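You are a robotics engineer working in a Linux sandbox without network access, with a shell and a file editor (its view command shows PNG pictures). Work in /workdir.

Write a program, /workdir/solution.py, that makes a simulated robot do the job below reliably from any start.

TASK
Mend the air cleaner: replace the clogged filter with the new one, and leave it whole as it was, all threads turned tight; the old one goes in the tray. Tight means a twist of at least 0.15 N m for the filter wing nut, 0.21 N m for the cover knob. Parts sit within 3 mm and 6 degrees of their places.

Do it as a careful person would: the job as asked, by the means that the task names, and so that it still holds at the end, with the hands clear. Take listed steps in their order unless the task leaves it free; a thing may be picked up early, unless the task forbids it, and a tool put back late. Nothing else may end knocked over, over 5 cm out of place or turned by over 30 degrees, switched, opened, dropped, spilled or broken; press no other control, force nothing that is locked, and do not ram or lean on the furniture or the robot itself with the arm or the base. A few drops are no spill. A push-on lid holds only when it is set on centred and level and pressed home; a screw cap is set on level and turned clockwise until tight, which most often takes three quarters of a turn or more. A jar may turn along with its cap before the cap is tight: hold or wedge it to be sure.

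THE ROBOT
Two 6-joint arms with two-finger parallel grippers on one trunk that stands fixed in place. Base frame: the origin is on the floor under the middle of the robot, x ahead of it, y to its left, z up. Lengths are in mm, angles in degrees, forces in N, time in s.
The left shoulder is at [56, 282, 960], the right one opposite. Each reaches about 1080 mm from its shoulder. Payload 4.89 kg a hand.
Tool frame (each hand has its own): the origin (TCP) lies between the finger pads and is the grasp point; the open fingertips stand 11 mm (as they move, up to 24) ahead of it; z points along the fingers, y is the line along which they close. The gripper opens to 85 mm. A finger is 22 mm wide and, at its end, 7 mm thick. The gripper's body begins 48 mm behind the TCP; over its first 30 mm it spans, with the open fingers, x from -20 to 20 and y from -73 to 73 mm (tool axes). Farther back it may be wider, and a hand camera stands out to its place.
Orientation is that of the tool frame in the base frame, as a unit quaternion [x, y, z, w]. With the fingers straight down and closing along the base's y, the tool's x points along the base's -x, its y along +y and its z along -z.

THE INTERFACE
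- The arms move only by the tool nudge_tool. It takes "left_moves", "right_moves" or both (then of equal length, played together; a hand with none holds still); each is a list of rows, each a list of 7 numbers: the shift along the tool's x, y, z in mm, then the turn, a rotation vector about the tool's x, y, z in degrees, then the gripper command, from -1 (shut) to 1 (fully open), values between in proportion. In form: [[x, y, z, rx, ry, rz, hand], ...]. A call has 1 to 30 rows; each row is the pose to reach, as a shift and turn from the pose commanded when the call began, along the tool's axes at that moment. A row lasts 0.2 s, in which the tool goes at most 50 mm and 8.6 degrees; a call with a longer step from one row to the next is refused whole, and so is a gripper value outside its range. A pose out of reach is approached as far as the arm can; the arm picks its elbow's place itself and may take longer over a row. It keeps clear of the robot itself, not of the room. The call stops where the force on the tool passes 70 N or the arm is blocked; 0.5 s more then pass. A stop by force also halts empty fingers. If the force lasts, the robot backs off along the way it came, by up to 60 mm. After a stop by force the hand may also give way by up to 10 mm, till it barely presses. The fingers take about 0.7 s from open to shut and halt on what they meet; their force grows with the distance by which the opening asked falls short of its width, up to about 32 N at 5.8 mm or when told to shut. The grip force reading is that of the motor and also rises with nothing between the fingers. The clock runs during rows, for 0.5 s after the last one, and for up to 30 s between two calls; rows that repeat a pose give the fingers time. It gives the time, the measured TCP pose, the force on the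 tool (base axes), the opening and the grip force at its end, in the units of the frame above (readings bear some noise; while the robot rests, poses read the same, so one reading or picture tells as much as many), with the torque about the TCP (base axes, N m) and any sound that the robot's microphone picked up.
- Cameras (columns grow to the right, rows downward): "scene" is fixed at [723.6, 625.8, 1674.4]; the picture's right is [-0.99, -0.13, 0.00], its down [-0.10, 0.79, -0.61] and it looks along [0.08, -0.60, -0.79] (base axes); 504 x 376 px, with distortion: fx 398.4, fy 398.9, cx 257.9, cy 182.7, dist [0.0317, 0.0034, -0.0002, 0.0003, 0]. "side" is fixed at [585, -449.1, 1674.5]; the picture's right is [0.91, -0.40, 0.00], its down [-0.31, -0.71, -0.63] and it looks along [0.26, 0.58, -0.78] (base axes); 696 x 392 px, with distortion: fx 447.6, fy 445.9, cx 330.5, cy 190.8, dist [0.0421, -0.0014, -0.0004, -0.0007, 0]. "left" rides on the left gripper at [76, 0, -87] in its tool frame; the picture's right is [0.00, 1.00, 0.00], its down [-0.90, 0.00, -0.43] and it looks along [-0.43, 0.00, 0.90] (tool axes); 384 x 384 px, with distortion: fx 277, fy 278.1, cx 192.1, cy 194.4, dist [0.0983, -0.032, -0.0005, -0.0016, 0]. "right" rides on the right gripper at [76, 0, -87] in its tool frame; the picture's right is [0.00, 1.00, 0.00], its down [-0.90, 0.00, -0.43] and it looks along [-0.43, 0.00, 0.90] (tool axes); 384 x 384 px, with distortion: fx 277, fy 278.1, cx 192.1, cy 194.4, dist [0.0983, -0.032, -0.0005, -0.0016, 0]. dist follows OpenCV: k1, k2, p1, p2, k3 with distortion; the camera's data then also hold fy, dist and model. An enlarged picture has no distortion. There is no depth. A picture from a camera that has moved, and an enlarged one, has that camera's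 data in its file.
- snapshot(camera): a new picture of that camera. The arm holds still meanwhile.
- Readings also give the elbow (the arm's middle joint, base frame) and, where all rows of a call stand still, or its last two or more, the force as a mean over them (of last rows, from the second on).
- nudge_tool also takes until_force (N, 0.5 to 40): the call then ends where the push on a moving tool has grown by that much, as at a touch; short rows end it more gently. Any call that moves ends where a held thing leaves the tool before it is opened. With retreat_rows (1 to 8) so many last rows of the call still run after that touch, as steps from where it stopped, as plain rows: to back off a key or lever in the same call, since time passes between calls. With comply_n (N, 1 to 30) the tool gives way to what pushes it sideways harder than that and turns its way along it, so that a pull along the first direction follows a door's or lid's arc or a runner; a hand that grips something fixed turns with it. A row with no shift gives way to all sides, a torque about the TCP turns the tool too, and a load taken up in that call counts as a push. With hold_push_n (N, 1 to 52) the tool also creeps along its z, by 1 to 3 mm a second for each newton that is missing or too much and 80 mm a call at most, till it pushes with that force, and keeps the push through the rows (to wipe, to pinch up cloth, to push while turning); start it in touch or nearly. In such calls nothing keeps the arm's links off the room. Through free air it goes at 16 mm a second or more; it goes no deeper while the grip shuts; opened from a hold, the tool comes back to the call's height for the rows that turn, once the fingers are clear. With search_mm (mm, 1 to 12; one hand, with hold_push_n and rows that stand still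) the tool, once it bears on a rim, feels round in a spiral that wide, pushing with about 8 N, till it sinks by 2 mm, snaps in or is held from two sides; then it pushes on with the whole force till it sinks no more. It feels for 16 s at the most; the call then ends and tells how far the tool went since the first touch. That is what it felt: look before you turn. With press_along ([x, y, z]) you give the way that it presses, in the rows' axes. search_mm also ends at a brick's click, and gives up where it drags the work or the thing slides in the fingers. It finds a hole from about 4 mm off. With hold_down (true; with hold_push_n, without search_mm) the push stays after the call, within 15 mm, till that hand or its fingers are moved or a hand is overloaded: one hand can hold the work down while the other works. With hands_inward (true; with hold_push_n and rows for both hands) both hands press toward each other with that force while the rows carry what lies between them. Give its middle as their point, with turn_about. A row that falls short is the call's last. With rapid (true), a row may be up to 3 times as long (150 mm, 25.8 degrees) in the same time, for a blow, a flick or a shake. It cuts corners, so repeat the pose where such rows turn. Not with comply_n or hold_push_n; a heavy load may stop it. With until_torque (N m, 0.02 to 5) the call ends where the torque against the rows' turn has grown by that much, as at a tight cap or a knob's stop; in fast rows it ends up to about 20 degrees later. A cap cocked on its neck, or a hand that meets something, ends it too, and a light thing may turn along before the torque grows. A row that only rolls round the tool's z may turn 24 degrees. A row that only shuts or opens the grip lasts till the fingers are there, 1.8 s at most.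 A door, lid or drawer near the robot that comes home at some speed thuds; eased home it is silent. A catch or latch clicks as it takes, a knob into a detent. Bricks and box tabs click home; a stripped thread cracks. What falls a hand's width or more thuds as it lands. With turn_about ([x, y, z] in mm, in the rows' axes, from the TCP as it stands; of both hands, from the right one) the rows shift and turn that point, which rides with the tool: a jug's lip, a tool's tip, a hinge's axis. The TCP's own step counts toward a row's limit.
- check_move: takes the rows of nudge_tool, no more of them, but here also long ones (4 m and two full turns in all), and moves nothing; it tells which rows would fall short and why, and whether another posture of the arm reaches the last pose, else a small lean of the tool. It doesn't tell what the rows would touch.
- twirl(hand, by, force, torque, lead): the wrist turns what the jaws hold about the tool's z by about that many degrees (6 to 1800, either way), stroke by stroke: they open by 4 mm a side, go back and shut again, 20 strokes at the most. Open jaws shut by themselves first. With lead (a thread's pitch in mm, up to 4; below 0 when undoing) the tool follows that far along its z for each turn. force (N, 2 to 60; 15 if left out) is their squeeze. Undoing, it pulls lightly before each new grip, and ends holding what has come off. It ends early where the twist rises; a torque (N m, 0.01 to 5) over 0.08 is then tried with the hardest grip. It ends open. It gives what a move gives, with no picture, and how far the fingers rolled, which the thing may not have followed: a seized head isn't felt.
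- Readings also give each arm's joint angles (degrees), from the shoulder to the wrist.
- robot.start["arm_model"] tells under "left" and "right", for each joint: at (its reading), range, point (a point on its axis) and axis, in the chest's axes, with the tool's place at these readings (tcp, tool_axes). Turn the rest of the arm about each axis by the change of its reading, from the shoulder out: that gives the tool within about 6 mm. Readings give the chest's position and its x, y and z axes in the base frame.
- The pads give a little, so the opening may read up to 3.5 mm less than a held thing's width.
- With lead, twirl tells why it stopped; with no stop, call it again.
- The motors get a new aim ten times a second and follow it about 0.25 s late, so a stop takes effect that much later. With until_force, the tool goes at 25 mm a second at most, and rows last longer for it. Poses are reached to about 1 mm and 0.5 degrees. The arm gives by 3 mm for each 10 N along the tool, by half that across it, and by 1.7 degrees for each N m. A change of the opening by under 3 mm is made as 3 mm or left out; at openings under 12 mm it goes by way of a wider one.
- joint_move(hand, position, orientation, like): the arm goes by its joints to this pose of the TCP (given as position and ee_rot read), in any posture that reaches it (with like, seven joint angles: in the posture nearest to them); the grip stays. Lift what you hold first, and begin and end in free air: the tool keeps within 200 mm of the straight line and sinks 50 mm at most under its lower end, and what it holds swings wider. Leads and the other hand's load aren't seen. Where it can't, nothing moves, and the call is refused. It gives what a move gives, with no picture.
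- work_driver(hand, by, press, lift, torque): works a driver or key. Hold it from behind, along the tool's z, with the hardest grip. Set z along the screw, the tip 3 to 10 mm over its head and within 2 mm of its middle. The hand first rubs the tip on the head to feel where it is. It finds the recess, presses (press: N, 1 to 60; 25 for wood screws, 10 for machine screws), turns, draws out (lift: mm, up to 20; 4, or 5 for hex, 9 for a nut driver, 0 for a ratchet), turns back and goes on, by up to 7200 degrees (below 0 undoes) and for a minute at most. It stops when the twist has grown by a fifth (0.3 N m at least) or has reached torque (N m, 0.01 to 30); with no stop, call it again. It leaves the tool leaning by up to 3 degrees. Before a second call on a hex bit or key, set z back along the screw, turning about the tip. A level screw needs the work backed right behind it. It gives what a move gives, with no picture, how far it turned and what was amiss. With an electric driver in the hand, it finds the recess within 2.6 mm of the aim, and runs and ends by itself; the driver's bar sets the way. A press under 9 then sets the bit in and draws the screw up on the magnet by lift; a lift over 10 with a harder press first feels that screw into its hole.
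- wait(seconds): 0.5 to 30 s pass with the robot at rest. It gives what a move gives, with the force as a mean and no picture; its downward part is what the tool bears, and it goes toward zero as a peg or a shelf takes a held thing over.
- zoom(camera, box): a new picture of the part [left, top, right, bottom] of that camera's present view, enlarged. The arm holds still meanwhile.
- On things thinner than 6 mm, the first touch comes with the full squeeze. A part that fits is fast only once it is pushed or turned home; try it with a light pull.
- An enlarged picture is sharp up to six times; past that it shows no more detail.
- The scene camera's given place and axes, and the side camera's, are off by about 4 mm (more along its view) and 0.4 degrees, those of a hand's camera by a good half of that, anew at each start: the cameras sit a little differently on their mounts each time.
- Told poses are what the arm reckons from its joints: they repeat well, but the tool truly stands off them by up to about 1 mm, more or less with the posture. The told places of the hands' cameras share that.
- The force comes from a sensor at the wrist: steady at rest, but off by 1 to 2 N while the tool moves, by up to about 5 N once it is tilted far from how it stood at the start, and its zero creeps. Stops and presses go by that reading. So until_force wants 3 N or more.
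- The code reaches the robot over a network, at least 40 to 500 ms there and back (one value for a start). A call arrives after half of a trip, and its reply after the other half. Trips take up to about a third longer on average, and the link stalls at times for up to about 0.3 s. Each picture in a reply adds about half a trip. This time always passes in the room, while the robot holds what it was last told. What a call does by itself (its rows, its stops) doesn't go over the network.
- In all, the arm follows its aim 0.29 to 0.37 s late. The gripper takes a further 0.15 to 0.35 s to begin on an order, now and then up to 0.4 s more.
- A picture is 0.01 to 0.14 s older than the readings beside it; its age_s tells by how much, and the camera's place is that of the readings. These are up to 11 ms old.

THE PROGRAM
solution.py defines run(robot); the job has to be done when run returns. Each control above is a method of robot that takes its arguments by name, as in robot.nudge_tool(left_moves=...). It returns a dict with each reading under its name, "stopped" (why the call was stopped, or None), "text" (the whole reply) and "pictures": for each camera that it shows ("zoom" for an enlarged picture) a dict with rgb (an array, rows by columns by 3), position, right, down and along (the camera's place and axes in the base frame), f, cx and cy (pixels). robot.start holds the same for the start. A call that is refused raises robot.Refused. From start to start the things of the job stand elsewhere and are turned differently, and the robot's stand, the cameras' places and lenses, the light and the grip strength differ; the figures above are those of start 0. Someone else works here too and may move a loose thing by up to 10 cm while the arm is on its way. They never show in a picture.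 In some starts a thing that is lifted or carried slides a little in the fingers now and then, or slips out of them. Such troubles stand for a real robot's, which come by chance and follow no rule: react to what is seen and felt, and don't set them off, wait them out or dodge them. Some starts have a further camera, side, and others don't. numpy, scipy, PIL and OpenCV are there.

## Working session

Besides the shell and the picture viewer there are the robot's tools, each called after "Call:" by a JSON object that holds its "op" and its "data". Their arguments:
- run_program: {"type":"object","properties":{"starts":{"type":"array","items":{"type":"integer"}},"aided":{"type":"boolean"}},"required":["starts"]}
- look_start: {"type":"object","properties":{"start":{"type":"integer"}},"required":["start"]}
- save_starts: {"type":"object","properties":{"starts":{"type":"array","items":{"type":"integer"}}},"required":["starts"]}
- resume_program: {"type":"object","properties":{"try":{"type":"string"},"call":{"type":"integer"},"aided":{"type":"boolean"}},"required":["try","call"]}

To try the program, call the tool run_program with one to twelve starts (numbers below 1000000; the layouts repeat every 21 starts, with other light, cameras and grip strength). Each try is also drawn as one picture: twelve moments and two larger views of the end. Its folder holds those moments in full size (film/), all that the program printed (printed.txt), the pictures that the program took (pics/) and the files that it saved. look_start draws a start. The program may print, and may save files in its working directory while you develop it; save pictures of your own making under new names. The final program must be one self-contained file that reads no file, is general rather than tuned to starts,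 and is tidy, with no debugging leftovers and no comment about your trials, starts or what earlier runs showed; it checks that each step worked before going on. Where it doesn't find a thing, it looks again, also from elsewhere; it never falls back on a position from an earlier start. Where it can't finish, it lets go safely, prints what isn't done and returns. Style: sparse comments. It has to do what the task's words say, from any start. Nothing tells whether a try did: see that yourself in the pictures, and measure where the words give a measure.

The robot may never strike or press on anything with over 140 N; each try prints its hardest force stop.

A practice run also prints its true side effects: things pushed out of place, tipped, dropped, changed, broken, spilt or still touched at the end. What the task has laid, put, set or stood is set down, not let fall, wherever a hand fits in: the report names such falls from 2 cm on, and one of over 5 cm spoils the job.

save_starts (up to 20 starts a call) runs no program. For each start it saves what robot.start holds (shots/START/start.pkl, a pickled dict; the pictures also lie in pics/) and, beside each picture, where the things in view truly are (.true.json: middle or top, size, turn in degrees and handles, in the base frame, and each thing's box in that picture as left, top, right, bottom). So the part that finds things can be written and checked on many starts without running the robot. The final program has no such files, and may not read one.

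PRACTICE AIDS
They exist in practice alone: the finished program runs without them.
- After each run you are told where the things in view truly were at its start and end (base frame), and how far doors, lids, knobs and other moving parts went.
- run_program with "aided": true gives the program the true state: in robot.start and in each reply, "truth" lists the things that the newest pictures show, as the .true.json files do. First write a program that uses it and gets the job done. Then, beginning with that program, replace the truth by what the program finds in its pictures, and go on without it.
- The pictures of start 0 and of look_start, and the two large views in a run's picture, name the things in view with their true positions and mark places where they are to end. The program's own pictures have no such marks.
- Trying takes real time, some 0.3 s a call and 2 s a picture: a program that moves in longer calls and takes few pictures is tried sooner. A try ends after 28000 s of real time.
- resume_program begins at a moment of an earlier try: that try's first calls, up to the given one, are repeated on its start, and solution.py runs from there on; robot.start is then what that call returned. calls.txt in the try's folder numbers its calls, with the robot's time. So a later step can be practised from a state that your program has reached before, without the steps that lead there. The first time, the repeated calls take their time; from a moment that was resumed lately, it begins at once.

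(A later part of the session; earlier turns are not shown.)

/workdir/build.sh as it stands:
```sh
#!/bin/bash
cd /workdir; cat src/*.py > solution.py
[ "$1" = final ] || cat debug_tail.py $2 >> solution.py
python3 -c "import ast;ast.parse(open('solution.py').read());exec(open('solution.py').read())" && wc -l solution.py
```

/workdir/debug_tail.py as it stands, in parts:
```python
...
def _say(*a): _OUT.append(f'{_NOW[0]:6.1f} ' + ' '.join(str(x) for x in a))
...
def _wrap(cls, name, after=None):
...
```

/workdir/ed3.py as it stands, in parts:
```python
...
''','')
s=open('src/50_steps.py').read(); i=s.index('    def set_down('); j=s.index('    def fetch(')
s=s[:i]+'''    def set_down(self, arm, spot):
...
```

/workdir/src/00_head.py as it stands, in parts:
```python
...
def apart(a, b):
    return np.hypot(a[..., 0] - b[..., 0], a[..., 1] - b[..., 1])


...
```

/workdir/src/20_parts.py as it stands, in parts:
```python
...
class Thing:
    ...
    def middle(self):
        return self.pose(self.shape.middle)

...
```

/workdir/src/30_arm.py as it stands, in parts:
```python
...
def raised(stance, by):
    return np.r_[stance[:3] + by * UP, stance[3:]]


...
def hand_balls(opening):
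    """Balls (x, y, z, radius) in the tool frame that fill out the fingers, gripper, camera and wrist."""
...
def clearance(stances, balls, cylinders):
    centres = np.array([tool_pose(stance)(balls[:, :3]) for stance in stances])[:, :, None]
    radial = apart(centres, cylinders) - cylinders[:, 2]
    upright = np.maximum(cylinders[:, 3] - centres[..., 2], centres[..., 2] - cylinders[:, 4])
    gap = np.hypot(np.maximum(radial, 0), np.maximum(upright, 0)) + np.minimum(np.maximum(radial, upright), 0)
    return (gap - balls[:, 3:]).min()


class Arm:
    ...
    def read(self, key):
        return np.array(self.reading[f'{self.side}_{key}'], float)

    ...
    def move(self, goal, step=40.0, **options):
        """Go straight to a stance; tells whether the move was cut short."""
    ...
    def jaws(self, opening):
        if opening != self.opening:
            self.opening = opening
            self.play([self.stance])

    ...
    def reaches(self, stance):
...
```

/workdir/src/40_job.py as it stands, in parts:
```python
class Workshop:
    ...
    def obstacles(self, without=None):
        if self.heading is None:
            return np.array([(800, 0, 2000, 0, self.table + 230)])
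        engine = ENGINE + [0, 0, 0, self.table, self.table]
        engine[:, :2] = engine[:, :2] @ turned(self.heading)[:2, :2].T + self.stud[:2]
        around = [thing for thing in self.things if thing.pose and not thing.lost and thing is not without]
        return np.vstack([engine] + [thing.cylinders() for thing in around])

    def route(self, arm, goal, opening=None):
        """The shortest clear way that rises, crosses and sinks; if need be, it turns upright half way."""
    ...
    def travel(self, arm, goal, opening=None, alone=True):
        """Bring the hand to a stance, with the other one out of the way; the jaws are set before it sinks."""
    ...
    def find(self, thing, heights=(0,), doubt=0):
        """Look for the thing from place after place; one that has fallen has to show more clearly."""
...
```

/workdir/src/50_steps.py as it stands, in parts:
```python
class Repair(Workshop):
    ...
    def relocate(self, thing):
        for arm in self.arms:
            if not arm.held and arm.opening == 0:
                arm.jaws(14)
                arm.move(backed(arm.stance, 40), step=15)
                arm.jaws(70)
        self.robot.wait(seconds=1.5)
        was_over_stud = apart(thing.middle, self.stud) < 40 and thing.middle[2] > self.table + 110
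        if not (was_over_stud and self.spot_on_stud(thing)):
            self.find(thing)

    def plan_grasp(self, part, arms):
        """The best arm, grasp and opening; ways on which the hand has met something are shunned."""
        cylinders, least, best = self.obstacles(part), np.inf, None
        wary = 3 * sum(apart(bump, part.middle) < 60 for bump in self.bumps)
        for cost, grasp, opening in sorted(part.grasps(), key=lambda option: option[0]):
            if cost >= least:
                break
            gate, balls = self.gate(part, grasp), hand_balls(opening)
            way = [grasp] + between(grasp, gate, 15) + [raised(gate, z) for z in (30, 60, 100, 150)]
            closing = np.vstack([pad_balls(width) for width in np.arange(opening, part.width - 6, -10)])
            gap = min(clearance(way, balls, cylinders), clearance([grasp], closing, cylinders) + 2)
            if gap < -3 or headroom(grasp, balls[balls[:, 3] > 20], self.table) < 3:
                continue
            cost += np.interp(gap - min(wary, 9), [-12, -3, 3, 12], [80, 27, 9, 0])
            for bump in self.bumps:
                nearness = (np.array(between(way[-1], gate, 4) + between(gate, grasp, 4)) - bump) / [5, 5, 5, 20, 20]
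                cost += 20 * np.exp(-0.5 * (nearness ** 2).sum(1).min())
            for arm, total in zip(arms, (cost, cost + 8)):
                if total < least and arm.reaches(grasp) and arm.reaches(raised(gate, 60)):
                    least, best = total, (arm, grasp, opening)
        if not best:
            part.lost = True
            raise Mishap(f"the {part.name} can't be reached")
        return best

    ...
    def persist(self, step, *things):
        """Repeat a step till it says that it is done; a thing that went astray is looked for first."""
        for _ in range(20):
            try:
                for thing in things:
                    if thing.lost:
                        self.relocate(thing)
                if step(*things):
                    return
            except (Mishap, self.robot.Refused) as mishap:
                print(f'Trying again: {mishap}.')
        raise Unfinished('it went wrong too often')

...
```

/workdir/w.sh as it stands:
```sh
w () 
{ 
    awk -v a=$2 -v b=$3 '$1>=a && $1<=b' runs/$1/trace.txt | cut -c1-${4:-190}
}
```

Call:
{"op": "run_program", "data": {"starts": [0,2,3,5,6,7,11,13,19,201,205,207], "aided": true}}

```text
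start 0: the program ran to its end; ended at 1121 s after 497 calls; force stops 0; side effects: none; picture: runs/032_start0/film.png
truly, at the start (base frame, mm): new filter middle [664.0, 53.0, 765.0], turned -56.0 degrees; air cleaner cover middle [820.0, 150.0, 893.0], turned -90.0 degrees; cover knob middle [820.0, 150.0, 943.0], turned -90.0 degrees; scrap pan top [799.0, -69.0, 744.0], turned 74.0 degrees
truly, at the end (base frame, mm): new filter middle [820.0, 150.0, 883.0], turned -56.0 degrees; air cleaner cover middle [820.0, 150.0, 893.0], turned -147.0 degrees; cover knob middle [820.0, 150.0, 943.0], turned 13.0 degrees; clogged filter middle [798.0, -70.0, 769.0], turned -90.0 degrees; scrap pan top [799.0, -69.0, 744.0], turned 74.0 degrees
557 Trying again: the wing nut slipped out of the fingers.
822 Trying again: the cover slipped out of the fingers.
1111 The air cleaner is whole again, with the new filter; the clogged one is in the tray.
cpu 37

start 2: the program ran to its end; ended at 932 s after 511 calls; force stops 0; side effects: none; picture: runs/032_start2/film.png
truly, at the start (base frame, mm): new filter middle [847.0, -95.0, 765.0], turned 7.0 degrees; air cleaner cover middle [820.0, -150.0, 893.0], turned -90.0 degrees; cover knob middle [820.0, -150.0, 943.0], turned -90.0 degrees; scrap pan top [802.0, -274.0, 744.0], turned 116.0 degrees
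truly, at the end (base frame, mm): new filter middle [820.0, -150.0, 883.0], turned -148.0 degrees; air cleaner cover middle [821.0, -150.0, 893.0], turned -90.0 degrees; cover knob middle [820.0, -150.0, 943.0], turned 12.0 degrees; clogged filter middle [804.0, -276.0, 769.0], turned -90.0 degrees; scrap pan top [802.0, -274.0, 744.0], turned 116.0 degrees
479 Trying again: the new filter slipped out of the fingers.
584 Trying again: the wing nut slipped out of the fingers.
926 The air cleaner is whole again, with the new filter; the clogged one is in the tray.
cpu 46

start 3: the program ran to its end; ended at 886 s after 508 calls; force stops 0; side effects: none; picture: runs/032_start3/film.png
truly, at the start (base frame, mm): new filter middle [764.0, 85.0, 765.0], turned -9.0 degrees; air cleaner cover middle [820.0, 250.0, 893.0], turned -90.0 degrees; cover knob middle [820.0, 250.0, 943.0], turned -90.0 degrees; scrap pan top [860.0, -60.0, 744.0], turned -90.0 degrees
truly, at the end (base frame, mm): new filter middle [820.0, 250.0, 883.0], turned -17.0 degrees; air cleaner cover middle [821.0, 250.0, 893.0], turned -90.0 degrees; filter wing nut middle [820.0, 250.0, 917.0], turned -37.0 degrees; cover knob middle [820.0, 250.0, 943.0], turned 16.0 degrees; clogged filter middle [860.0, -64.0, 769.0], turned -90.0 degrees; scrap pan top [860.0, -60.0, 744.0], turned -90.0 degrees
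445 Trying again: the new filter slipped out of the fingers.
509 Trying again: the wing nut slipped out of the fingers.
877 The air cleaner is whole again, with the new filter; the clogged one is in the tray.
cpu 31

start 5: the program ran to its end; ended at 1119 s after 560 calls; force stops 0; side effects: none; picture: runs/032_start5/film.png
truly, at the start (base frame, mm): new filter middle [800.0, 95.0, 765.0], turned 165.0 degrees; air cleaner cover middle [820.0, 200.0, 893.0], turned -90.0 degrees; cover knob middle [820.0, 200.0, 943.0], turned -90.0 degrees; scrap pan top [860.0, -110.0, 744.0], turned -90.0 degrees
truly, at the end (base frame, mm): new filter middle [820.0, 199.0, 883.0], turned 150.0 degrees; air cleaner cover middle [820.0, 200.0, 893.0], turned -84.0 degrees; filter wing nut middle [820.0, 200.0, 917.0], turned 133.0 degrees; cover knob middle [820.0, 200.0, 943.0], turned -23.0 degrees; clogged filter middle [859.0, -110.0, 769.0], turned -90.0 degrees; scrap pan top [860.0, -110.0, 744.0], turned -90.0 degrees
174 Trying again: the knob slipped out of the fingers.
471 Trying again: the wing nut slipped out of the fingers.
614 Trying again: the new filter slipped out of the fingers.
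732 Trying again: the wing nut slipped out of the fingers.
1109 The air cleaner is whole again, with the new filter; the clogged one is in the tray.
cpu 62

start 6: the program ran to its end; ended at 942 s after 475 calls; force stops 0; side effects: none; picture: runs/032_start6/film.png
truly, at the start (base frame, mm): new filter middle [753.0, -22.0, 765.0], turned -36.0 degrees; air cleaner cover middle [820.0, 100.0, 893.0], turned -90.0 degrees; cover knob middle [820.0, 100.0, 943.0], turned -90.0 degrees; scrap pan top [860.0, -210.0, 744.0], turned -90.0 degrees
truly, at the end (base frame, mm): new filter middle [821.0, 100.0, 883.0], turned 166.0 degrees; air cleaner cover middle [801.0, 420.0, 781.0], turned -91.0 degrees; filter wing nut middle [756.0, 302.0, 749.0], turned -123.0 degrees; cover knob middle [751.0, 328.0, 749.0], turned 66.0 degrees; clogged filter middle [858.0, -209.0, 769.0], turned -90.0 degrees; scrap pan top [860.0, -210.0, 744.0], turned -90.0 degrees
416 Trying again: the clogged filter isn't where it was.
473 Trying again: the new filter slipped out of the fingers.
652 Trying again: the wing nut slipped out of the fingers.
658 Trying again: the wing nut can't be reached.
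671 Trying again: the wing nut can't be reached.
689 Trying again: the wing nut can't be reached.
704 Trying again: the wing nut can't be reached.
721 Trying again: the wing nut can't be reached.
740 Trying again: the wing nut can't be reached.
757 Trying again: the wing nut can't be reached.
773 Trying again: the wing nut can't be reached.
786 Trying again: the wing nut can't be reached.
800 Trying again: the wing nut can't be reached.
813 Trying again: the wing nut can't be reached.
827 Trying again: the wing nut can't be reached.
840 Trying again: the wing nut can't be reached.
854 Trying again: the wing nut can't be reached.
868 Trying again: the wing nut can't be reached.
881 Trying again: the wing nut can't be reached.
894 Trying again: the wing nut can't be reached.
911 Trying again: the wing nut can't be reached.
925 Trying again: the wing nut can't be reached.
925 Stopped: it went wrong too often. Not done: fit the wing nut, fit the cover, fit the knob, check the tray once more.
cpu 288

start 7: the program ran to its end; ended at 1141 s after 580 calls; force stops 0; side effects: none; picture: runs/032_start7/film.png
truly, at the start (base frame, mm): new filter middle [838.0, -19.0, 765.0], turned 30.0 degrees; air cleaner cover middle [820.0, 150.0, 893.0], turned -90.0 degrees; cover knob middle [820.0, 150.0, 943.0], turned -90.0 degrees; scrap pan top [860.0, -160.0, 744.0], turned -90.0 degrees
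truly, at the end (base frame, mm): new filter middle [821.0, 150.0, 883.0], turned -11.0 degrees; air cleaner cover middle [820.0, 150.0, 893.0], turned -90.0 degrees; filter wing nut middle [820.0, 150.0, 917.0], turned 138.0 degrees; cover knob middle [820.0, 150.0, 943.0], turned 6.0 degrees; clogged filter middle [861.0, -164.0, 769.0], turned -90.0 degrees; scrap pan top [860.0, -160.0, 744.0], turned -90.0 degrees
527 Trying again: the new filter slipped out of the fingers.
689 Trying again: the wing nut slipped out of the fingers.
1131 The air cleaner is whole again, with the new filter; the clogged one is in the tray.
cpu 63

start 11: the program ran to its end; ended at 893 s after 505 calls; force stops 0; side effects: none; picture: runs/032_start11/film.png
truly, at the start (base frame, mm): new filter middle [802.0, 2.0, 765.0], turned 4.0 degrees; air cleaner cover middle [820.0, 50.0, 893.0], turned -90.0 degrees; cover knob middle [820.0, 50.0, 943.0], turned -90.0 degrees; scrap pan top [676.0, -172.0, 744.0], turned -176.0 degrees
truly, at the end (base frame, mm): new filter middle [820.0, 50.0, 883.0], turned -42.0 degrees; air cleaner cover middle [1111.0, 324.0, 769.0], turned 172.0 degrees; filter wing nut middle [820.0, 50.0, 917.0], turned 142.0 degrees; cover knob middle [750.0, 269.0, 749.0], turned 48.0 degrees; clogged filter middle [677.0, -172.0, 769.0], turned -90.0 degrees; scrap pan top [676.0, -172.0, 744.0], turned -176.0 degrees
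384 Trying again: the wing nut slipped out of the fingers.
527 Trying again: the wing nut slipped out of the fingers.
784 Trying again: the cover slipped out of the fingers.
848 Trying again: the cover slipped out of the fingers.
850 Trying again: the cover can't be reached.
885 Stopped: the cover can't be found. Not done: fit the cover, fit the knob, check the tray once more.
cpu 82

start 13: the program ran to its end; ended at 534 s after 318 calls; force stops 0; side effects: air filter on the floor; picture: runs/032_start13/film.png
truly, at the start (base frame, mm): new filter middle [743.0, 32.0, 765.0], turned 56.0 degrees; air cleaner cover middle [820.0, 150.0, 893.0], turned -90.0 degrees; cover knob middle [820.0, 150.0, 943.0], turned -90.0 degrees; scrap pan top [766.0, -136.0, 744.0], turned -110.0 degrees
truly, at the end (base frame, mm): air cleaner cover middle [821.0, 460.0, 781.0], turned -90.0 degrees; filter wing nut middle [731.0, 269.0, 749.0], turned 0.0 degrees; cover knob middle [753.0, 373.0, 749.0], turned 50.0 degrees; clogged filter middle [757.0, -136.0, 769.0], turned -90.0 degrees; scrap pan top [766.0, -136.0, 744.0], turned -110.0 degrees
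363 Trying again: the wing nut slipped out of the fingers.
456 Trying again: the new filter slipped out of the fingers.
523 Stopped: the new filter can't be found. Not done: fit the new filter, fit the wing nut, fit the cover, fit the knob, check the tray once more.
cpu 61

start 19: the program ran to its end; ended at 861 s after 467 calls; force stops 0; side effects: air cover on the floor; picture: runs/032_start19/film.png
truly, at the start (base frame, mm): new filter middle [783.0, 154.0, 765.0], turned -103.0 degrees; air cleaner cover middle [820.0, 200.0, 893.0], turned -90.0 degrees; cover knob middle [820.0, 200.0, 943.0], turned -90.0 degrees; scrap pan top [865.0, 3.0, 744.0], turned -4.0 degrees
truly, at the end (base frame, mm): new filter middle [820.0, 200.0, 883.0], turned -119.0 degrees; air cleaner cover middle [281.0, 139.0, 29.0], turned 160.0 degrees; filter wing nut middle [820.0, 200.0, 917.0], turned 141.0 degrees; cover knob middle [758.0, 421.0, 749.0], turned 40.0 degrees; clogged filter middle [845.0, 2.0, 769.0], turned -90.0 degrees; scrap pan top [865.0, 3.0, 744.0], turned -4.0 degrees
518 Trying again: the wing nut slipped out of the fingers.
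764 Trying again: the cover slipped out of the fingers.
851 Stopped: the cover can't be found. Not done: fit the cover, fit the knob, check the tray once more.
cpu 78

start 201: the program ran to its end; ended at 1011 s after 492 calls; force stops 0; side effects: none; picture: runs/032_start201/film.png
truly, at the start (base frame, mm): new filter middle [750.0, 206.0, 765.0], turned 71.0 degrees; air cleaner cover middle [820.0, 200.0, 893.0], turned -90.0 degrees; cover knob middle [820.0, 200.0, 943.0], turned -90.0 degrees; scrap pan top [744.0, -37.0, 744.0], turned -112.0 degrees
truly, at the end (base frame, mm): new filter middle [820.0, 200.0, 883.0], turned -153.0 degrees; air cleaner cover middle [820.0, 200.0, 893.0], turned -90.0 degrees; filter wing nut middle [820.0, 200.0, 917.0], turned 137.0 degrees; cover knob middle [820.0, 200.0, 943.0], turned 13.0 degrees; clogged filter middle [744.0, -35.0, 769.0], turned -95.0 degrees; scrap pan top [744.0, -37.0, 744.0], turned -112.0 degrees
470 Trying again: the new filter slipped out of the fingers.
620 Trying again: the wing nut slipped out of the fingers.
1002 The air cleaner is whole again, with the new filter; the clogged one is in the tray.
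cpu 36

start 205: the program ran to its end; ended at 1027 s after 507 calls; force stops 0; side effects: none; picture: runs/032_start205/film.png
truly, at the start (base frame, mm): new filter middle [792.0, -50.0, 765.0], turned 176.0 degrees; air cleaner cover middle [820.0, 150.0, 893.0], turned -90.0 degrees; cover knob middle [820.0, 150.0, 943.0], turned -90.0 degrees; scrap pan top [860.0, -160.0, 744.0], turned -90.0 degrees
truly, at the end (base frame, mm): new filter middle [821.0, 150.0, 883.0], turned 176.0 degrees; air cleaner cover middle [821.0, 150.0, 893.0], turned -89.0 degrees; cover knob middle [820.0, 150.0, 943.0], turned -108.0 degrees; clogged filter middle [858.0, -161.0, 769.0], turned -79.0 degrees; scrap pan top [860.0, -160.0, 744.0], turned -90.0 degrees
460 Trying again: the clogged filter isn't where it was.
558 Trying again: the wing nut slipped out of the fingers.
617 searched wing nut
836 Trying again: the knob slipped out of the fingers.
1018 The air cleaner is whole again, with the new filter; the clogged one is in the tray.
cpu 38

start 207: the program ran to its end; ended at 1021 s after 557 calls; force stops 0; side effects: none; picture: runs/032_start207/film.png
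truly, at the start (base frame, mm): new filter middle [815.0, 87.0, 765.0], turned -32.0 degrees; air cleaner cover middle [820.0, 250.0, 893.0], turned -90.0 degrees; cover knob middle [820.0, 250.0, 943.0], turned -90.0 degrees; scrap pan top [860.0, -60.0, 744.0], turned -90.0 degrees
truly, at the end (base frame, mm): new filter middle [820.0, 250.0, 883.0], turned -29.0 degrees; air cleaner cover middle [821.0, 250.0, 893.0], turned -47.0 degrees; filter wing nut middle [820.0, 250.0, 917.0], turned 139.0 degrees; cover knob middle [820.0, 250.0, 943.0], turned 3.0 degrees; clogged filter middle [861.0, -64.0, 769.0], turned -90.0 degrees
446 Trying again: the new filter isn't where it was.
502 Trying again: the wing nut slipped out of the fingers.
555 Trying again: the hand met something beside the wing nut.
802 Trying again: the cover slipped out of the fingers.
1012 The air cleaner is whole again, with the new filter; the clogged one is in the tray.
cpu 62
```

```bash
cd /workdir; . w.sh; w 032_start6 640 675 200 | grep -v "    play" | head -40; echo; w 032_start11 770 890 200 | grep -v "    play" | head -70; cat src/20_parts.py
```

```text
 643.7 DROP wing nut [749.  281.8 787.9]
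 651.6 PRINT Trying again: the wing nut slipped out of the fingers.
 651.6 > relocate wing nut
 657.9 > find wing nut
 657.9   snap#92 left
 657.9   inspect#93 left wing nut [ 733.8 -225.6  748.3] yaw 177 tilt 90 moved [-0.8  7.9  0.3] q 0.26 true [756.0, 302.0, 749.0] yaw -123.0 tilt 0
 657.9   inspect#94 left wing nut [755.2 302.  748.6] yaw 57 tilt 0 moved [ 0.9 -0.5  0. ] q 0.71 true [756.0, 302.0, 749.0] yaw -123.0 tilt 0
 657.9 > pick wing nut left
 657.9 PRINT Trying again: the wing nut can't be reached.
 657.9 > relocate wing nut
 671.4 > find wing nut
 671.4   snap#95 left
 671.4   inspect#96 left wing nut [ 733.8 -225.5  748.3] yaw 178 tilt 90 moved [-1.   8.1  0.3] q 0.26 true [756.0, 302.0, 749.0] yaw -123.0 tilt 0
 671.4   inspect#97 left wing nut [755.2 302.1 748.6] yaw 57 tilt 0 moved [-0.6 -1.1  0. ] q 0.71 true [756.0, 302.0, 749.0] yaw -123.0 tilt 0
 671.4 > pick wing nut left
 671.4 PRINT Trying again: the wing nut can't be reached.
 671.4 > relocate wing nut

 776.0 DROP cover [776.9 199.3 821. ]
 783.6 PRINT Trying again: the cover slipped out of the fingers.
 783.6 > relocate cover
 790.2 > find cover
 790.2   snap#52 left
 790.2   inspect#53 left cover [806.8 270.2 780. ] yaw 1 tilt 180 moved [-1.3  0.   0. ] q 0.77 true [807.0, 270.0, 781.0] yaw -8.0 tilt 180
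 790.2 > pick cover left
 790.2   PLAN cover tilt 180 left [803.2 270.2 808.3   0.   30. ] 82
 801.0   inspect#54 left cover [807.6 270.4 780. ] yaw 3 tilt 180 moved [0.8 0.1 0. ] q 0.74 true [807.0, 270.0, 781.0] yaw -8.0 tilt 180
 801.0   PLAN cover tilt 180 left [802.5 270.4 807.1   0.   45. ] 82
 803.1   inspect#55 left cover [808.2 270.2 780. ] yaw -2 tilt 180 moved [ 0.7 -0.2  0. ] q 0.72 true [807.0, 270.0, 781.0] yaw -8.0 tilt 180
 803.1   PLAN cover tilt 180 left [804.7 270.1 808.2   0.   30. ] 82
 804.9   inspect#56 left cover [807.9 270.3 780. ] yaw 2 tilt 180 moved [-0.5  0.2 -0. ] q 0.75 true [807.0, 270.0, 781.0] yaw -8.0 tilt 180
 804.9   PLAN cover tilt 180 left [804.3 270.3 808.3   0.   30. ] 82
 811.0   inspect#57 left cover [808.  269.8 780. ] yaw 1 tilt 180 moved [ 0.2 -0.5  0. ] q 0.75 true [807.0, 270.0, 781.0] yaw -8.0 tilt 180
 816.3 > free_spot left [763.8 270.7 856. ] left
 816.3 > set_down left [840. 340. 739.]
 831.2   inspect#58 left cover [841.1 340.2 769.3] yaw -90 tilt 88 moved [1.2 0.2 0. ] q 0.74 true [841.0, 339.0, 769.0] yaw 0.0 tilt 90
 831.2 > pick cover left
 831.2   PLAN cover tilt 88 left [841.  324.2 776.8  89.9  15. ] 82
 834.8   inspect#59 left cover [841.4 338.7 768.1] yaw -90 tilt 90 moved [ 0.  -1.6  0. ] q 0.77 true [841.0, 339.0, 769.0] yaw 0.0 tilt 90
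 834.8   PLAN cover tilt 90 left [841.4 322.7 775.2  90.2  15. ] 82
 840.6   inspect#60 left cover [841.5 338.9 768.1] yaw -90 tilt 90 moved [ 0.3  0.3 -0.1] q 0.77 true [841.0, 339.0, 769.0] yaw 0.0 tilt 90
 848.2 PRINT Trying again: the cover slipped out of the fingers.
 848.2 > relocate cover
 850.3 > find cover
 850.3   snap#61 left
 850.3   inspect#62 left cover [760.9 514.4 774.5] yaw -153 tilt 80 moved [-8.  -4.5 -0.4] q 0.35 true [1111.0, 324.0, 769.0] yaw 172.0 tilt 90
 850.3   inspect#63 left cover [817.  355.9 768.8] yaw 12 tilt 91 moved [-0.3 -1.9  1.5] q 0.28 true [1111.0, 324.0, 769.0] yaw 172.0 tilt 90
 850.3   inspect#64 left cover [817.9 406.4 770.3] yaw 18 tilt 94 moved [-14.8  -7.7   5. ] q 0.27 true [1111.0, 324.0, 769.0] yaw 172.0 tilt 90
 850.3   inspect#65 left cover [865.  542.3 771.3] yaw -147 tilt 85 moved [70.1 24.7 -0.1] q 0.2 true [1111.0, 324.0, 769.0] yaw 172.0 tilt 90
 850.3   snap#66 scene
 850.3   inspect#67 scene cover [640.8 425.9 773. ] yaw -180 tilt 99 moved [ 4.  -8.4 11.1] q 0.49 true [1111.0, 324.0, 769.0] yaw 172.0 tilt 90
 850.3   inspect#68 scene cover [837.3 638.9 768.1] yaw -7 tilt 90 moved [-0.7  1.8 -0. ] q 0.32 true [1111.0, 324.0, 769.0] yaw 172.0 tilt 90
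 850.3   inspect#69 scene cover [747.2 651.6 780. ] yaw -1 tilt 180 moved [34.7  7.6 52.9] q 0.21 true [1111.0, 324.0, 769.0] yaw 172.0 tilt 90
 850.3   inspect#70 scene cover [810.6 530.2 771.4] yaw -15 tilt 96 moved [-2.9 -4.   7.4] q 0.28 true [1111.0, 324.0, 769.0] yaw 172.0 tilt 90
 850.3   snap#71 side
 850.3   inspect#72 side cover [1111.1  328.7  768.5] yaw -98 tilt 91 moved [-2.4  2.   0.9] q 0.69 true [1111.0, 324.0, 769.0] yaw 172.0 tilt 90
 850.3 > pick cover left
 850.3 PRINT Trying again: the cover can't be reached.
 850.3 > relocate cover
 865.8 > find cover
 865.8   snap#73 left
 865.8   inspect#74 left cover [763.5 514.5 774.5] yaw -153 tilt 80 moved [71.7 16.8 -0.4] q 0.31 true [1111.0, 324.0, 769.0] yaw 172.0 tilt 90
 865.8   inspect#75 left cover [811.9 407.3 769.2] yaw 13 tilt 92 moved [-0.3  1.7  2.4] q 0.31 true [1111.0, 324.0, 769.0] yaw 172.0 tilt 90
 865.8   inspect#76 left cover [816.8 356.5 768.5] yaw 11 tilt 91 moved [-0.6 -0.9  1. ] q 0.32 true [1111.0, 324.0, 769.0] yaw 172.0 tilt 90
 865.8   inspect#77 left cover [862.9 539.8 771.9] yaw -146 tilt 84 moved [67.8 22.3 -0.2] q 0.2 true [1111.0, 324.0, 769.0] yaw 172.0 tilt 90
 865.8   snap#78 scene
 865.8   inspect#79 scene cover [640.8 426.  772.9] yaw -179 tilt 99 moved [ 4.1 -8.2 10.9] q 0.48 true [1111.0, 324.0, 769.0] yaw 172.0 tilt 90
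 865.8   inspect#80 scene cover [837.3 639.1 768.1] yaw -7 tilt 90 moved [-0.7  2.  -0. ] q 0.33 true [1111.0, 324.0, 769.0] yaw 172.0 tilt 90
 865.8   inspect#81 scene cover [746.9 622.6 768.8] yaw -5 tilt 91 moved [ -5.4 -12.6   1.4] q 0.2 true [1111.0, 324.0, 769.0] yaw 172.0 tilt 90
 865.8   inspect#82 scene cover [814.7 547.3 771.5] yaw -13 tilt 96 moved [ 0.9 11.8  7.5] q 0.3 true [1111.0, 324.0, 769.0] yaw 172.0 tilt 90
 865.8   snap#83 side
 865.8   inspect#84 side cover [1111.6  328.2  768.1] yaw -98 tilt 90 moved [-1.7  1.5  0.1] q 0.67 true [1111.0, 324.0, 769.0] yaw 172.0 tilt 90
 865.8   inspect#85 side cover [ 723.8 -605.9  768.2] yaw 10 tilt 90 moved [ 0.5 -4.3  0.2] q 0.32 true [1111.0, 324.0, 769.0] yaw 172.0 tilt 90
 865.8   inspect#86 side cover [ 659.7 -187.7  772.2] yaw -174 tilt 97 moved [-0.  10.   9.3] q 0.46 true [1111.0, 324.0, 769.0] yaw 172.0 tilt 90
 865.8   inspect#87 side cover [ 687.  -130.3  768.3] yaw 14 tilt 90 moved [-77.8 -25.3  -0. ] q 0.38 true [1111.0, 324.0, 769.0] yaw 172.0 tilt 90
 884.9   snap#88 left
 884.9 PRINT Stopped: the cover can't be found. Not done: fit the cover, fit the knob, check the tray once more.
 884.9 > withdraw left


def wing(sign):
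    corners = [(5.5, 1.5), (14.5, 5.5), (19, 12.5), (17.5, 19), (12, 19), (5.5, 9.5)]
    return np.array([(sign * x, y, z) for x, z in corners for y in (-1.9, 1.9)])


def rounded_square(half, r, z):
    corner = ring(r, z, 16)
    return corner + np.sign(corner.round(6)) * [half - r, half - r, 0]


KNOB = Shape([lathe((16.2, 5.6), (16.2, 15.6), (14.1, 18)), lathe((8, 0), (8, 6.5))], [(3.3, 0, -1)])
COVER = Shape([lathe((29.1, 0), (29.1, 75.5), (27.6, 80.2), (3.6, 82))], [(3.6, 82, 1), (27, 0, -1)])
FILTER = Shape([lathe((23.8, 0), (23.1, 46.5)), lathe((23.8, 46), (23.6, 49.8))], [(3.9, 49.8, 1), (14, 0, -1)])
NUT = Shape([lathe((8.4, 0.4), (8.5, 8.6)), wing(1), wing(-1)], [(3.5, 8.6, 1), (3.5, 0.4, -1)])
TRAY = Shape([np.vstack([rounded_square(57, 10, 0), rounded_square(60, 12, 25)])], spacing=3)
CLEANER = Shape(COVER.pieces + [piece + UP * 82 for piece in KNOB.pieces])

# Upright cylinders (x, y, radius, foot, top) round the engine; x runs from the stud to the crankshaft.
ENGINE = np.array([
    (0, 0, 4, 112, STUD_TOP), (0, 0, 33, 104, 118), (0, 0, 24, 90, 104), (0, 0, 18, 44, 90), (0, 0, 14, 32, 44),
    (45, 0, 20, 66, 92), (155, 0, 88, 0, 120), (155, 0, 103, 120, 178), (155, 0, 82, 178, 212),
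    (155, 110, 55, 45, 145), (155, 160, 45, 45, 135), (135, -135, 45, 85, 185), (195, -135, 45, 85, 185),
    (10, -40, 12, 70, 100), (35, -65, 14, 70, 100), (65, -90, 16, 72, 110), (90, -110, 18, 78, 120),
    *[(114, y, 20, 45, 150) for y in range(95, 166, 14)],
    *[(63, y, 12, 0, 38) for y in range(-91, 92, 14)],
    *[(x, y, 26, 0, 38) for x in range(80, 240, 30) for y in (-78, 78)],
    *[(x, y, 18, 0, 25) for x in range(70, 240, 24) for y in (-100, 100)]], float)


class Thing:
    """Something to be found; yaws are those at which it looks different."""

    def __init__(self, name, shape, yaws=(0,)):
        self.name, self.shape, self.yaws = name, shape, yaws
        self.pose, self.seen_from = None, None
        self.lost, self.on_stud, self.fallen = True, False, False

    @property
    def middle(self):
        return self.pose(self.shape.middle)

    @property
    def foot(self):
        return self.shape.foot(self.pose)

    def attitudes(self):
        """The ways in which it may rest, each in all its yaws."""
        return [[turned(yaw) for yaw in self.yaws]]

    def cylinders(self):
        corners = self.pose(self.shape.corners)
        return [(*self.middle[:2], apart(corners, self.middle).max(), corners[:, 2].min(), corners[:, 2].max())]


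class Tray(Thing):
    def cylinders(self):
        rim = [(a, b, 0) for a in np.linspace(-56, 56, 12) for b in (-57, 57)]
        return [(x, y, 5, z, z + 25) for x, y, z in self.pose(np.vstack([rim, np.array(rim)[:, [1, 0, 2]]]))]

    def holds(self, part):
        return np.abs(self.pose.inverse()(part.middle)[:2]).max() < 38


class Part(Thing):
    """A part that goes on the stud, with its foot at the height seat.

    Waists are the heights on it where the jaws take it: upright, on its side and upside down.
    Thread is the length that it is screwed, in strokes from one side of sweep to the other.
    Lies are the tilts and rolls at which it may come to rest after a fall, first the one on its side.
    """

    def __init__(self, name, shape, seat, opening, waists, thread=0, sweep=0, lies=((90, 0), (180, 0)), yaws=(0,)):
        super().__init__(name, shape, yaws)
        self.seat, self.opening, self.waists = seat, opening, waists
        self.thread, self.sweep, self.lies, self.spots = thread, sweep, lies, []
        self.height, self.width = 2 * shape.middle[2], np.ptp(shape.corners[:, 1])
        self.grip = max(waists[0] - BITE, SKIM) + fingertip(self.width)

    def attitudes(self):
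        ways = super().attitudes()
        for tilt, roll in self.lies if self.fallen else ():
            ways.append([turned(yaw, tilt) @ turned(roll) for yaw in (range(0, 360, 15) if tilt < 180 else self.yaws)])
        return ways

    def span(self, direction):
        return np.ptp(self.pose(self.shape.corners) @ direction)

    def righting(self, hold):
        """The least tilt at which it can be set down from this hold, and the lean for that; small tilts rock out."""
        flank, rock = self.lies[0][0], 24 if self.height < 60 else 16
        if abs(hold.R[1, 2]) > 0.7:
            return flank, 0
        upright = np.degrees(np.arctan2(-hold.R[0, 2], -hold.R[2, 2]))
        leans = {turn: (upright + turn + 180) % 360 - 180 for turn in (0, 12, -12, rock, -rock, flank, -flank, 180)}
        return next((abs(turn), lean) for turn, lean in leans.items() if -68 < lean < 48)

    def grasp_yaws(self):
        """Yaws of the hand at which the jaws can close on the part, each with how far it is from square."""
        if 15 < self.pose.tilt < 165:
            square = np.degrees(np.arctan2(self.pose.R[1, 2], self.pose.R[0, 2]))
        elif self.shape is NUT:
            square = self.pose.yaw
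        else:
            return [(yaw, 0) for yaw in range(-135, 136, 15)]
        offsets = (0, -15, 15, -30, 30, 90) + ((-70, 70) if self.shape is NUT else ())
        yaws = [(square + a + b, abs(a)) for a in offsets for b in range(-360, 361, 180)]
        return [(yaw, askew) for yaw, askew in yaws if abs(yaw) < 140]

    def grasps(self):
        """Costs, stances and openings that take the part as it rests; those that can right it cost least."""
        waist = self.pose(UP * np.interp(self.pose.tilt, [0, 90, 180], self.waists))
        for (yaw, askew), lean in itertools.product(self.grasp_yaws(), range(-60, 46, 15)):
            tool = tool_pose([0, 0, 0, yaw, lean])
            width, tips = self.span(tool.R[:, 1]), waist + BITE * tool.R[:, 2]
            tips[2] = max(tips[2], self.foot[2] + SKIM + 11 * abs(tool.R[2, 0]))
            tilt, next_lean = self.righting(tool.inverse() @ self.pose)
            cost = min(askew ** 2 / 40, 45) + tilt / 3 + abs(yaw) / 100 + 4 * (lean != 0)
            cost += (abs(lean + 10) + abs(next_lean + 10)) / 20
            openings = np.minimum([max(self.opening, width + 20), width + 14, width + 9], 84)
            for higher, k in itertools.product((0, 7, 14) if self.height > 30 else (0,), range(3 * (width < 76))):
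                grasp = backed(np.r_[tips + UP * higher, yaw, lean], fingertip(width))
                yield cost + higher / 3 + 1.5 * k, grasp, openings[k]
```

```bash
cd /workdir; cp -r src src_v2; cat > ed6.py <<'EOF'
def sub(f, a, b):
    s = open(f).read(); assert s.count(a) == 1, (f, a, s.count(a)); open(f, 'w').write(s.replace(a, b))
sub('src/20_parts.py', "self.lost, self.on_stud, self.fallen = True, False, False",
    "self.lost, self.on_stud, self.fallen, self.hemmed = True, False, False, False")
sub('src/50_steps.py', """            self.find(thing)

    def plan_grasp""", """            self.find(thing)

    def make_room(self, part):
        \"\"\"Move the loose parts that stand close round one which the hand can't get at.\"\"\"
        for other in (self.knob, self.cover, self.nut, self.new):
            if not (other.on_stud or other.hemmed) and apart(other.middle, part.middle) < 90:
                self.persist(self.put_aside, other)
        part.hemmed = False

    def plan_grasp""")
sub('src/50_steps.py', """        if not best:
            part.lost = True
""", """        if not best:
            part.lost = part.hemmed = True
""")
sub('src/50_steps.py', """                        self.relocate(thing)
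""", """                        self.relocate(thing)
                    if thing.hemmed:
                        self.make_room(thing)
""")
EOF
python3 ed6.py; sed -n 55,85p src/50_steps.py; cat src/10_vision.py
```

```text
        felt = arm.move(raised(above, -45), step=3, until_force=4)
        self.stud[2] = arm.stance[2] - fingertip(0) + 0.4 - top
        arm.move(above)
        if not felt:
            raise Mishap("the knob can't be felt")
        self.seat_parts()
        errors = []
        for view, place in zip(views[1:], places[1:]):
            seen = view.at_height(view.project(place + UP * knob.height), self.table + top)
            errors.append(view.axes @ (self.stud + UP * top - seen))
        views[0].calibrate(views[0].lens + np.r_[np.mean(errors, axis=0), 0, 0, 0, 0])
        pose, quality = fit(views, KNOB, knob.pose, [5, 5, 0.1, 0.01, 0.01, 0.01, 1.5, 1.5, 4, 0.2, 0.2, 0.2, 0.8])
        if quality < 0.55:
            raise Mishap("the looks at the knob don't agree")
        self.stud[:2], arm.camera.lens = pose.t[:2], views[0].lens
        self.seat_parts()
        for thing in (self.new, self.tray):
            thing.pose = slid(thing.pose, thing.middle - thing.seen_from, self.table - thing.pose.t[2])
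        return True

    def spot_on_stud(self, part):
        """Look whether the part is on the stud, and how high."""
        arm = self.arm
        self.travel(arm, self.over_stud(STUD_TOP + 50))
        arm.jaws(max(arm.opening, part.opening))
        seat = Pose(part.pose.R if part.on_stud else np.eye(3), self.stud + UP * part.seat)
        pose, quality = self.inspect(arm.camera, Thing(part.name, part.shape, part.yaws), seat, 12, 4)
        ray = pose(UP * part.height) - arm.camera.latest.position
        pose = pose.shifted(ray * [1, 1, 0.3] * (ray[:2] @ (self.stud - pose.t)[:2]) / (ray[:2] @ ray[:2]))
        part.on_stud = (quality > 0.35 and pose.tilt < 10 and apart(pose.t, self.stud) < 2.5
                        and -5 < pose.t[2] - seat.t[2] < 15)


def slid(pose, ray, rise):
    return pose.shifted(ray * rise / ray[2])


def ring(r, z, n=32):
    a = np.arange(n) * 2 * np.pi / n
    return np.c_[r * np.cos(a), r * np.sin(a), np.full(n, z)]


def lathe(*profile):
    return np.vstack([ring(r, z) for r, z in profile])


def block(xs, ys, zs):
    return np.array(list(itertools.product(xs, ys, zs)), float)


def faces(points):
    return np.unique(ConvexHull(points).equations.round(5), axis=0)


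def hidden(planes, eye, points):
    """Which points a convex body, given by its face planes, hides from the eye."""
    a = planes[:, :3] @ eye + planes[:, 3]
    b = points @ planes[:, :3].T + planes[:, 3] + 0.15
    t = a / np.where(np.abs(a - b) < 1e-9, 1e-9, a - b)
    enter = np.where(a > b, t, 0).max(1)
    leave = np.where(a < b, t, 1).min(1)
    return np.maximum(enter, 0) < np.minimum(leave, 1)


class Shape:
    """Convex pieces with points along their edges; rims are the (radius, height, facing) of holes."""

    def __init__(self, pieces, rims=(), spacing=1.5):
        self.pieces, self.corners, rows = pieces, np.vstack(pieces), []
        self.planes = [faces(piece) for piece in pieces]
        self.middle = UP * self.corners[:, 2].max() / 2
        self.radius = np.linalg.norm(self.corners - self.middle, axis=1).max()
        for piece in pieces:
            hull = ConvexHull(piece)
            for i, k in itertools.product(range(len(hull.simplices)), range(3)):
                j = hull.neighbors[i, k]
                normals = hull.equations[[i, j], :3]
                if j > i and normals[0] @ normals[1] < 0.9999:
                    a, b = piece[np.delete(hull.simplices[i], k)]
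                    n = max(1, round(np.linalg.norm(b - a) / spacing))
                    rows += [[a + (b - a) * (m + 0.5) / n, unit(b - a), *normals] for m in range(n)]
        for r, z, facing in rims:
            rows += [[p, np.cross(UP, p) / r, UP * facing, UP * facing] for p in ring(r, z, 24)]
        self.points, self.tangents, self.face_a, self.face_b = np.array(rows).transpose(1, 0, 2)
        bend = (self.face_a * self.face_b).sum(1)
        self.rim = bend == 1
        self.sharp = (bend < 0.75) | self.rim

    def foot(self, pose):
        """The point under the middle that is level with the lowest corner."""
        return np.r_[pose(self.middle)[:2], pose(self.corners)[:, 2].min()]

    def resting(self, R, spot):
        pose = Pose(R, np.zeros(3))
        return pose.shifted(spot - self.foot(pose))

    def edges(self, view, pose):
        """Indices of the edge points that the shape itself doesn't hide."""
        eye = pose.inverse()(view.position)
        a = ((eye - self.points) * self.face_a).sum(1) > 0
        b = ((eye - self.points) * self.face_b).sum(1) > 0
        i = np.flatnonzero((a ^ b) | (a & self.sharp))
        for planes in self.planes:
            i = i[~hidden(planes, eye, self.points[i])]
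        return i

    def weights(self, view, pose):
        """Holes tell one end from the other, so their rims count more, the more squarely they are seen."""
        squareness = (unit(pose.inverse()(view.position) - self.points) * self.face_a).sum(1)
        return np.where(self.rim, 4.5 * np.abs(squareness), 1.0)


class View:
    """A picture with its camera. Lens is the camera's error: shift (3), turn (3), focal length (%)."""

    def __init__(self, picture, lens, screens=()):
        self.picture, self.rgb, self.screens = picture, picture['rgb'], screens
        self.size = np.array(self.rgb.shape[1::-1])
        self.centre = np.array([picture['cx'], picture['cy']])
        self.dist = np.array(picture.get('dist', (0, 0, 0, 0)), float)
        self.calibrate(lens)

    def calibrate(self, lens):
        told = np.array([self.picture[k] for k in ('right', 'down', 'along')])
        self.lens = lens
        self.position = self.picture['position'] + lens[:3] @ told
        self.axes = Rot.from_rotvec(lens[3:6], degrees=True).as_matrix() @ told
        self.f = np.array([self.picture['f'], self.picture.get('fy', self.picture['f'])]) * (1 + lens[6] / 100)

    def shrunk(self, k):
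        small = dict(self.picture, rgb=cv2.resize(self.rgb, None, fx=k, fy=k, interpolation=cv2.INTER_AREA))
        small.update({key: small[key] * k for key in ('f', 'fy') if key in small})
        small['cx'], small['cy'] = (self.centre + 0.5) * k - 0.5
        return View(small, self.lens, self.screens)

    def project(self, points):
        q = (points - self.position) @ self.axes.T
        xy = q[..., :2] / np.maximum(q[..., 2:], 1.0)
        r2 = np.minimum((xy ** 2).sum(-1, keepdims=True), 1.2)
        k1, k2, p1, p2 = self.dist[:4]
        p = np.array([p2, p1])
        return self.centre + self.f * (xy * (1 + k1 * r2 + k2 * r2 ** 2 + 2 * (xy @ p)[..., None]) + r2 * p)

    def at_height(self, pixel, z):
        xy = cv2.undistortPoints(((pixel - self.centre) / self.f).reshape(1, 1, 2), np.eye(3), self.dist)
        ray = np.append(xy, 1) @ self.axes
        return self.position + ray * (z - self.position[2]) / min(ray[2], -0.05)

    def scale(self, point):
        return self.f[0] / max((point - self.position) @ self.axes[2], 1.0)

    def shows(self, points):
        uv = self.project(points)
        ok = ((uv > 3) & (uv < self.size - 4)).all(-1)
        for planes in self.screens:
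            ok &= ~hidden(planes, self.position, points)
        return ok

    def tones_at(self, points):
        return sample(self.tones, self.project(points))

    def tones(self):
        """Log brightness, greenness and warmth."""
        r, g, b = cv2.split(cv2.GaussianBlur(np.log(self.rgb.astype(np.float32) + 6), (0, 0), 0.9))
        return cv2.merge([(r + g + b) / 3, 3 * (g - (r + b) / 2), 1.2 * (r - b)])

    def edge_maps(self):
        """For eight directions, how much more an edge stands out near each pixel than round about."""
        gx, gy = cv2.Sobel(self.tones, -1, 1, 0, scale=0.25), cv2.Sobel(self.tones, -1, 0, 1, scale=0.25)
        slopes = [np.linalg.norm(gx * np.cos(a) + gy * np.sin(a), axis=-1) for a in np.arange(8) * np.pi / 8]
        maps = [edginess(slopes[k], slopes[k - 4]).astype(np.float32) for k in range(8)]
        maps = [(m + cv2.dilate(m, None)) / 2 for m in maps]
        return np.array([np.pad(m - 0.7 * cv2.GaussianBlur(m, (0, 0), 6), (PAD, 2 * PAD)) for m in maps])


def edginess(across, lengthwise):
    strength = np.maximum(across - 1.5 * lengthwise, 0) ** 2
    return strength / (strength + 0.07 ** 2)


def sample(image, uv):
    flat = np.ascontiguousarray(uv, np.float32).reshape(-1, uv.shape[-2], 2)
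    out = cv2.remap(image, flat, None, cv2.INTER_LINEAR, borderMode=cv2.BORDER_REPLICATE)
    return out.reshape(*uv.shape[:-1], *image.shape[2:])


def outline(view, shape, pose, i):
    """Pixels of these edge points and the edges' directions there."""
    uv = view.project(pose(shape.points[i]))
    return uv, unit(view.project(pose(shape.points[i] + shape.tangents[i])) - uv)


def match_edges(view, shape, pose, i, reach):
    """For each edge point: the normal in the picture, the best edge pixel along it, and its merit."""
    uv, along = outline(view, shape, pose, i)
    normal = along[:, ::-1] * [1, -1]
    steps = np.arange(-np.ceil(2 * reach) - 2, np.ceil(2 * reach) + 2.1, 0.5)
    line = uv[:, None] + steps[:, None] * normal[:, None]
    profile = np.stack([sample(view.tones, line + k * along[:, None]) for k in (-2, -1, 0, 1, 2)])
    across = np.linalg.norm((profile[:, :, 4:] - profile[:, :, :-4]).mean(0), axis=-1)
    lengthwise = np.linalg.norm((profile[3:] - profile[:2]).mean(0), axis=-1)[:, 3:-3] * 2 / 3
    a, b, c = across[:, :-2], across[:, 1:-1], across[:, 2:]
    offset = steps[3:-3] + 0.25 * (a - c) / np.minimum(a - 2 * b + c, -1e-6)
    merit = edginess(b, lengthwise) * ((b > a) & (b >= c)) * np.exp(-0.5 * (offset / reach) ** 2)
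    best = (np.arange(len(i)), (merit * b ** 0.3).argmax(1))
    return normal, uv + normal * np.where(merit[best] > 0, offset[best], 0)[:, None], merit[best]


def fit(views, shape, pose, spread, axes=np.eye(3)):
    """Refine a pose; gives it and the share of the shape's edges that the pictures bear out.

    Spread is the doubt in shift and turn along the axes; with seven more numbers the lens is refined too.
    """
    spread = np.array(spread, float)
    pivot = pose(shape.middle)

    def place(x):
        turn = Rot.from_rotvec(axes @ x[3:6], degrees=True).as_matrix()
        return Pose(turn @ pose.R, pivot + axes @ x[:3] + turn @ (pose.t - pivot))

    def misfit(x, view, i, normal, pixels):
        if len(x) > 6:
            view.calibrate(x[6:])
        return ((view.project(place(x)(shape.points[i])) - pixels) * normal).sum(1)

    x = np.r_[np.zeros(6), views[0].lens][:len(spread)]
    for reach in np.geomspace(shape.radius / 16, max(0.45, shape.radius / 70), 6):
        stiffness, pull, merits = np.diag(spread ** -2), x / spread ** 2, []
        for view in views:
            if len(x) > 6:
                view.calibrate(x[6:])
            edges = shape.edges(view, place(x))
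            i = edges[view.shows(place(x)(shape.points[edges]))]
            if len(i) < max(20, 0.4 * len(edges)):
                return pose, 0.0
            scale = view.scale(pivot)
            normal, pixels, merit = match_edges(view, shape, place(x), i, max(0.8, reach * scale))
            miss = misfit(x, view, i, normal, pixels)
            slope = np.stack([misfit(x + 0.01 * e, view, i, normal, pixels) - miss for e in np.eye(len(x))]) / 0.01
            weighed = slope * merit / max(scale * reach, 0.8) ** 2
            stiffness, pull = stiffness + weighed @ slope.T, pull + weighed @ miss
            parallels = (np.abs(normal @ normal.T) > 0.97).sum(1)
            merits.append(np.average(merit, weights=shape.weights(view, place(x))[i] / np.sqrt(parallels)))
        x = x - np.linalg.solve(stiffness, pull)
    if len(x) > 6:
        for view in views:
            view.calibrate(x[6:])
    return place(x), float(np.mean(merits))


def score_map(view, shape, rest, centre, radius):
    """How well the shape, shifted level from rest, suits the edges with its middle at each pixel."""
    tile = min(int(view.f[0] / 10) + 1, 48)
    windows = np.lib.stride_tricks.sliding_window_view(view.edge_maps, (tile, tile), (1, 2))
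    score, middle = np.zeros(view.size[::-1] + tile), rest(shape.middle)
    for u, v in itertools.product(range(0, view.size[0], tile), range(0, view.size[1], tile)):
        pixel = np.array([u, v]) + tile / 2
        spot = view.at_height(pixel, middle[2])
        if apart(spot, centre) < radius + tile / view.scale(spot) and view.position[2] > middle[2] + 60:
            pose = rest.shifted(spot - middle)
            i = shape.edges(view, pose)
            uv, along = outline(view, shape, pose, i[::1 + len(i) // 90])
            du, dv = np.clip(np.rint(uv - pixel), -PAD, PAD).astype(int).T
            direction = np.rint(np.arctan2(-along[:, 0], along[:, 1]) * 8 / np.pi).astype(int) % 8
            score[v:v + tile, u:u + tile] = windows[direction, v + PAD + dv, u + PAD + du].mean(0)
    return score


def search(view, shape, rests, centre, radius, count):
    """Scores and poses, best first, that differ from one of rests by a level shift and lie near centre."""
    view = view.shrunk(min(1.0, 32 / (shape.radius * view.scale(view.at_height(view.size / 2, rests[0].t[2])))))
    peaks = []
    for rest in rests:
        score = score_map(view, shape, rest, centre, radius)
        tops = np.argwhere((score == cv2.dilate(score, None)) & (score > 0.15))
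        peaks += [(score[v, u], np.array([u, v]), rest) for v, u in tops]
    found, gap = [], min(radius / 10, 0.6 * shape.radius)
    for score, pixel, rest in sorted(peaks, key=lambda peak: -peak[0]):
        middle = rest(shape.middle)
        spot = view.at_height(pixel, middle[2])
        fresh = all(apart(spot, pose(shape.middle)) > gap for _, pose in found)
        if fresh and apart(spot, centre) < radius and view.shows(spot[None])[0]:
            found.append((score, rest.shifted(spot - middle)))
        if len(found) == count:
            break
    return found
```

```bash
cd /workdir; cat > x_near.py <<'EOF'

import random
_mount0 = Repair.mount
_NEAR = dict(rng=None, done=False)
def _nearing(self, part):
    D = _NEAR; arm = self.arm
    if D['done'] or part.name != 'wing nut': return _mount0(self, part)
    D['done'] = True
    rng = random.Random(int(abs(self.robot.start['right_position'][1]) * 1000) + 5)
    other = rng.choice([self.knob, self.cover])
    for _ in range(400):
        a = rng.uniform(0, 360)
        d = other.width / 2 + rng.uniform(10, 14)
        xy = other.middle[:2] + d * np.array([np.cos(np.radians(a)), np.sin(np.radians(a))])
        yaw = (a + 90 + 90) % 180 - 90
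        s = np.r_[xy, self.table + part.grip + (22 if other is self.knob else 12), yaw, 0]
        s[:2] += 0 if other is self.knob else 8 * np.array([np.cos(np.radians(a)), np.sin(np.radians(a))])
        if other is self.cover: s[3] = (a + 90) % 180 - 90; s[2] += 10
        if xy[0] > 690 and clearance([s, raised(s, 40), raised(s, 80), raised(s, 130)], hand_balls(30), self.obstacles(part)) > 2 and arm.reaches(s) and self.route(arm, raised(s, 100)): break
    else: _say('NO NEAR'); return _mount0(self, part)
    self.travel(arm, raised(s, 100)); arm.move(s, until_force=5)
    arm.held = None; arm.jaws(30); _say('DROP', part.name, part.middle, other.name, other.middle)
    self.robot.wait(seconds=1.0); arm.move(raised(arm.stance, 130))
    arm.held = part; arm.jaws(0)
Repair.mount = _nearing
_wrap(Repair, 'make_room')
EOF
./build.sh dev x_near.py
```

```text
1346 solution.py
```

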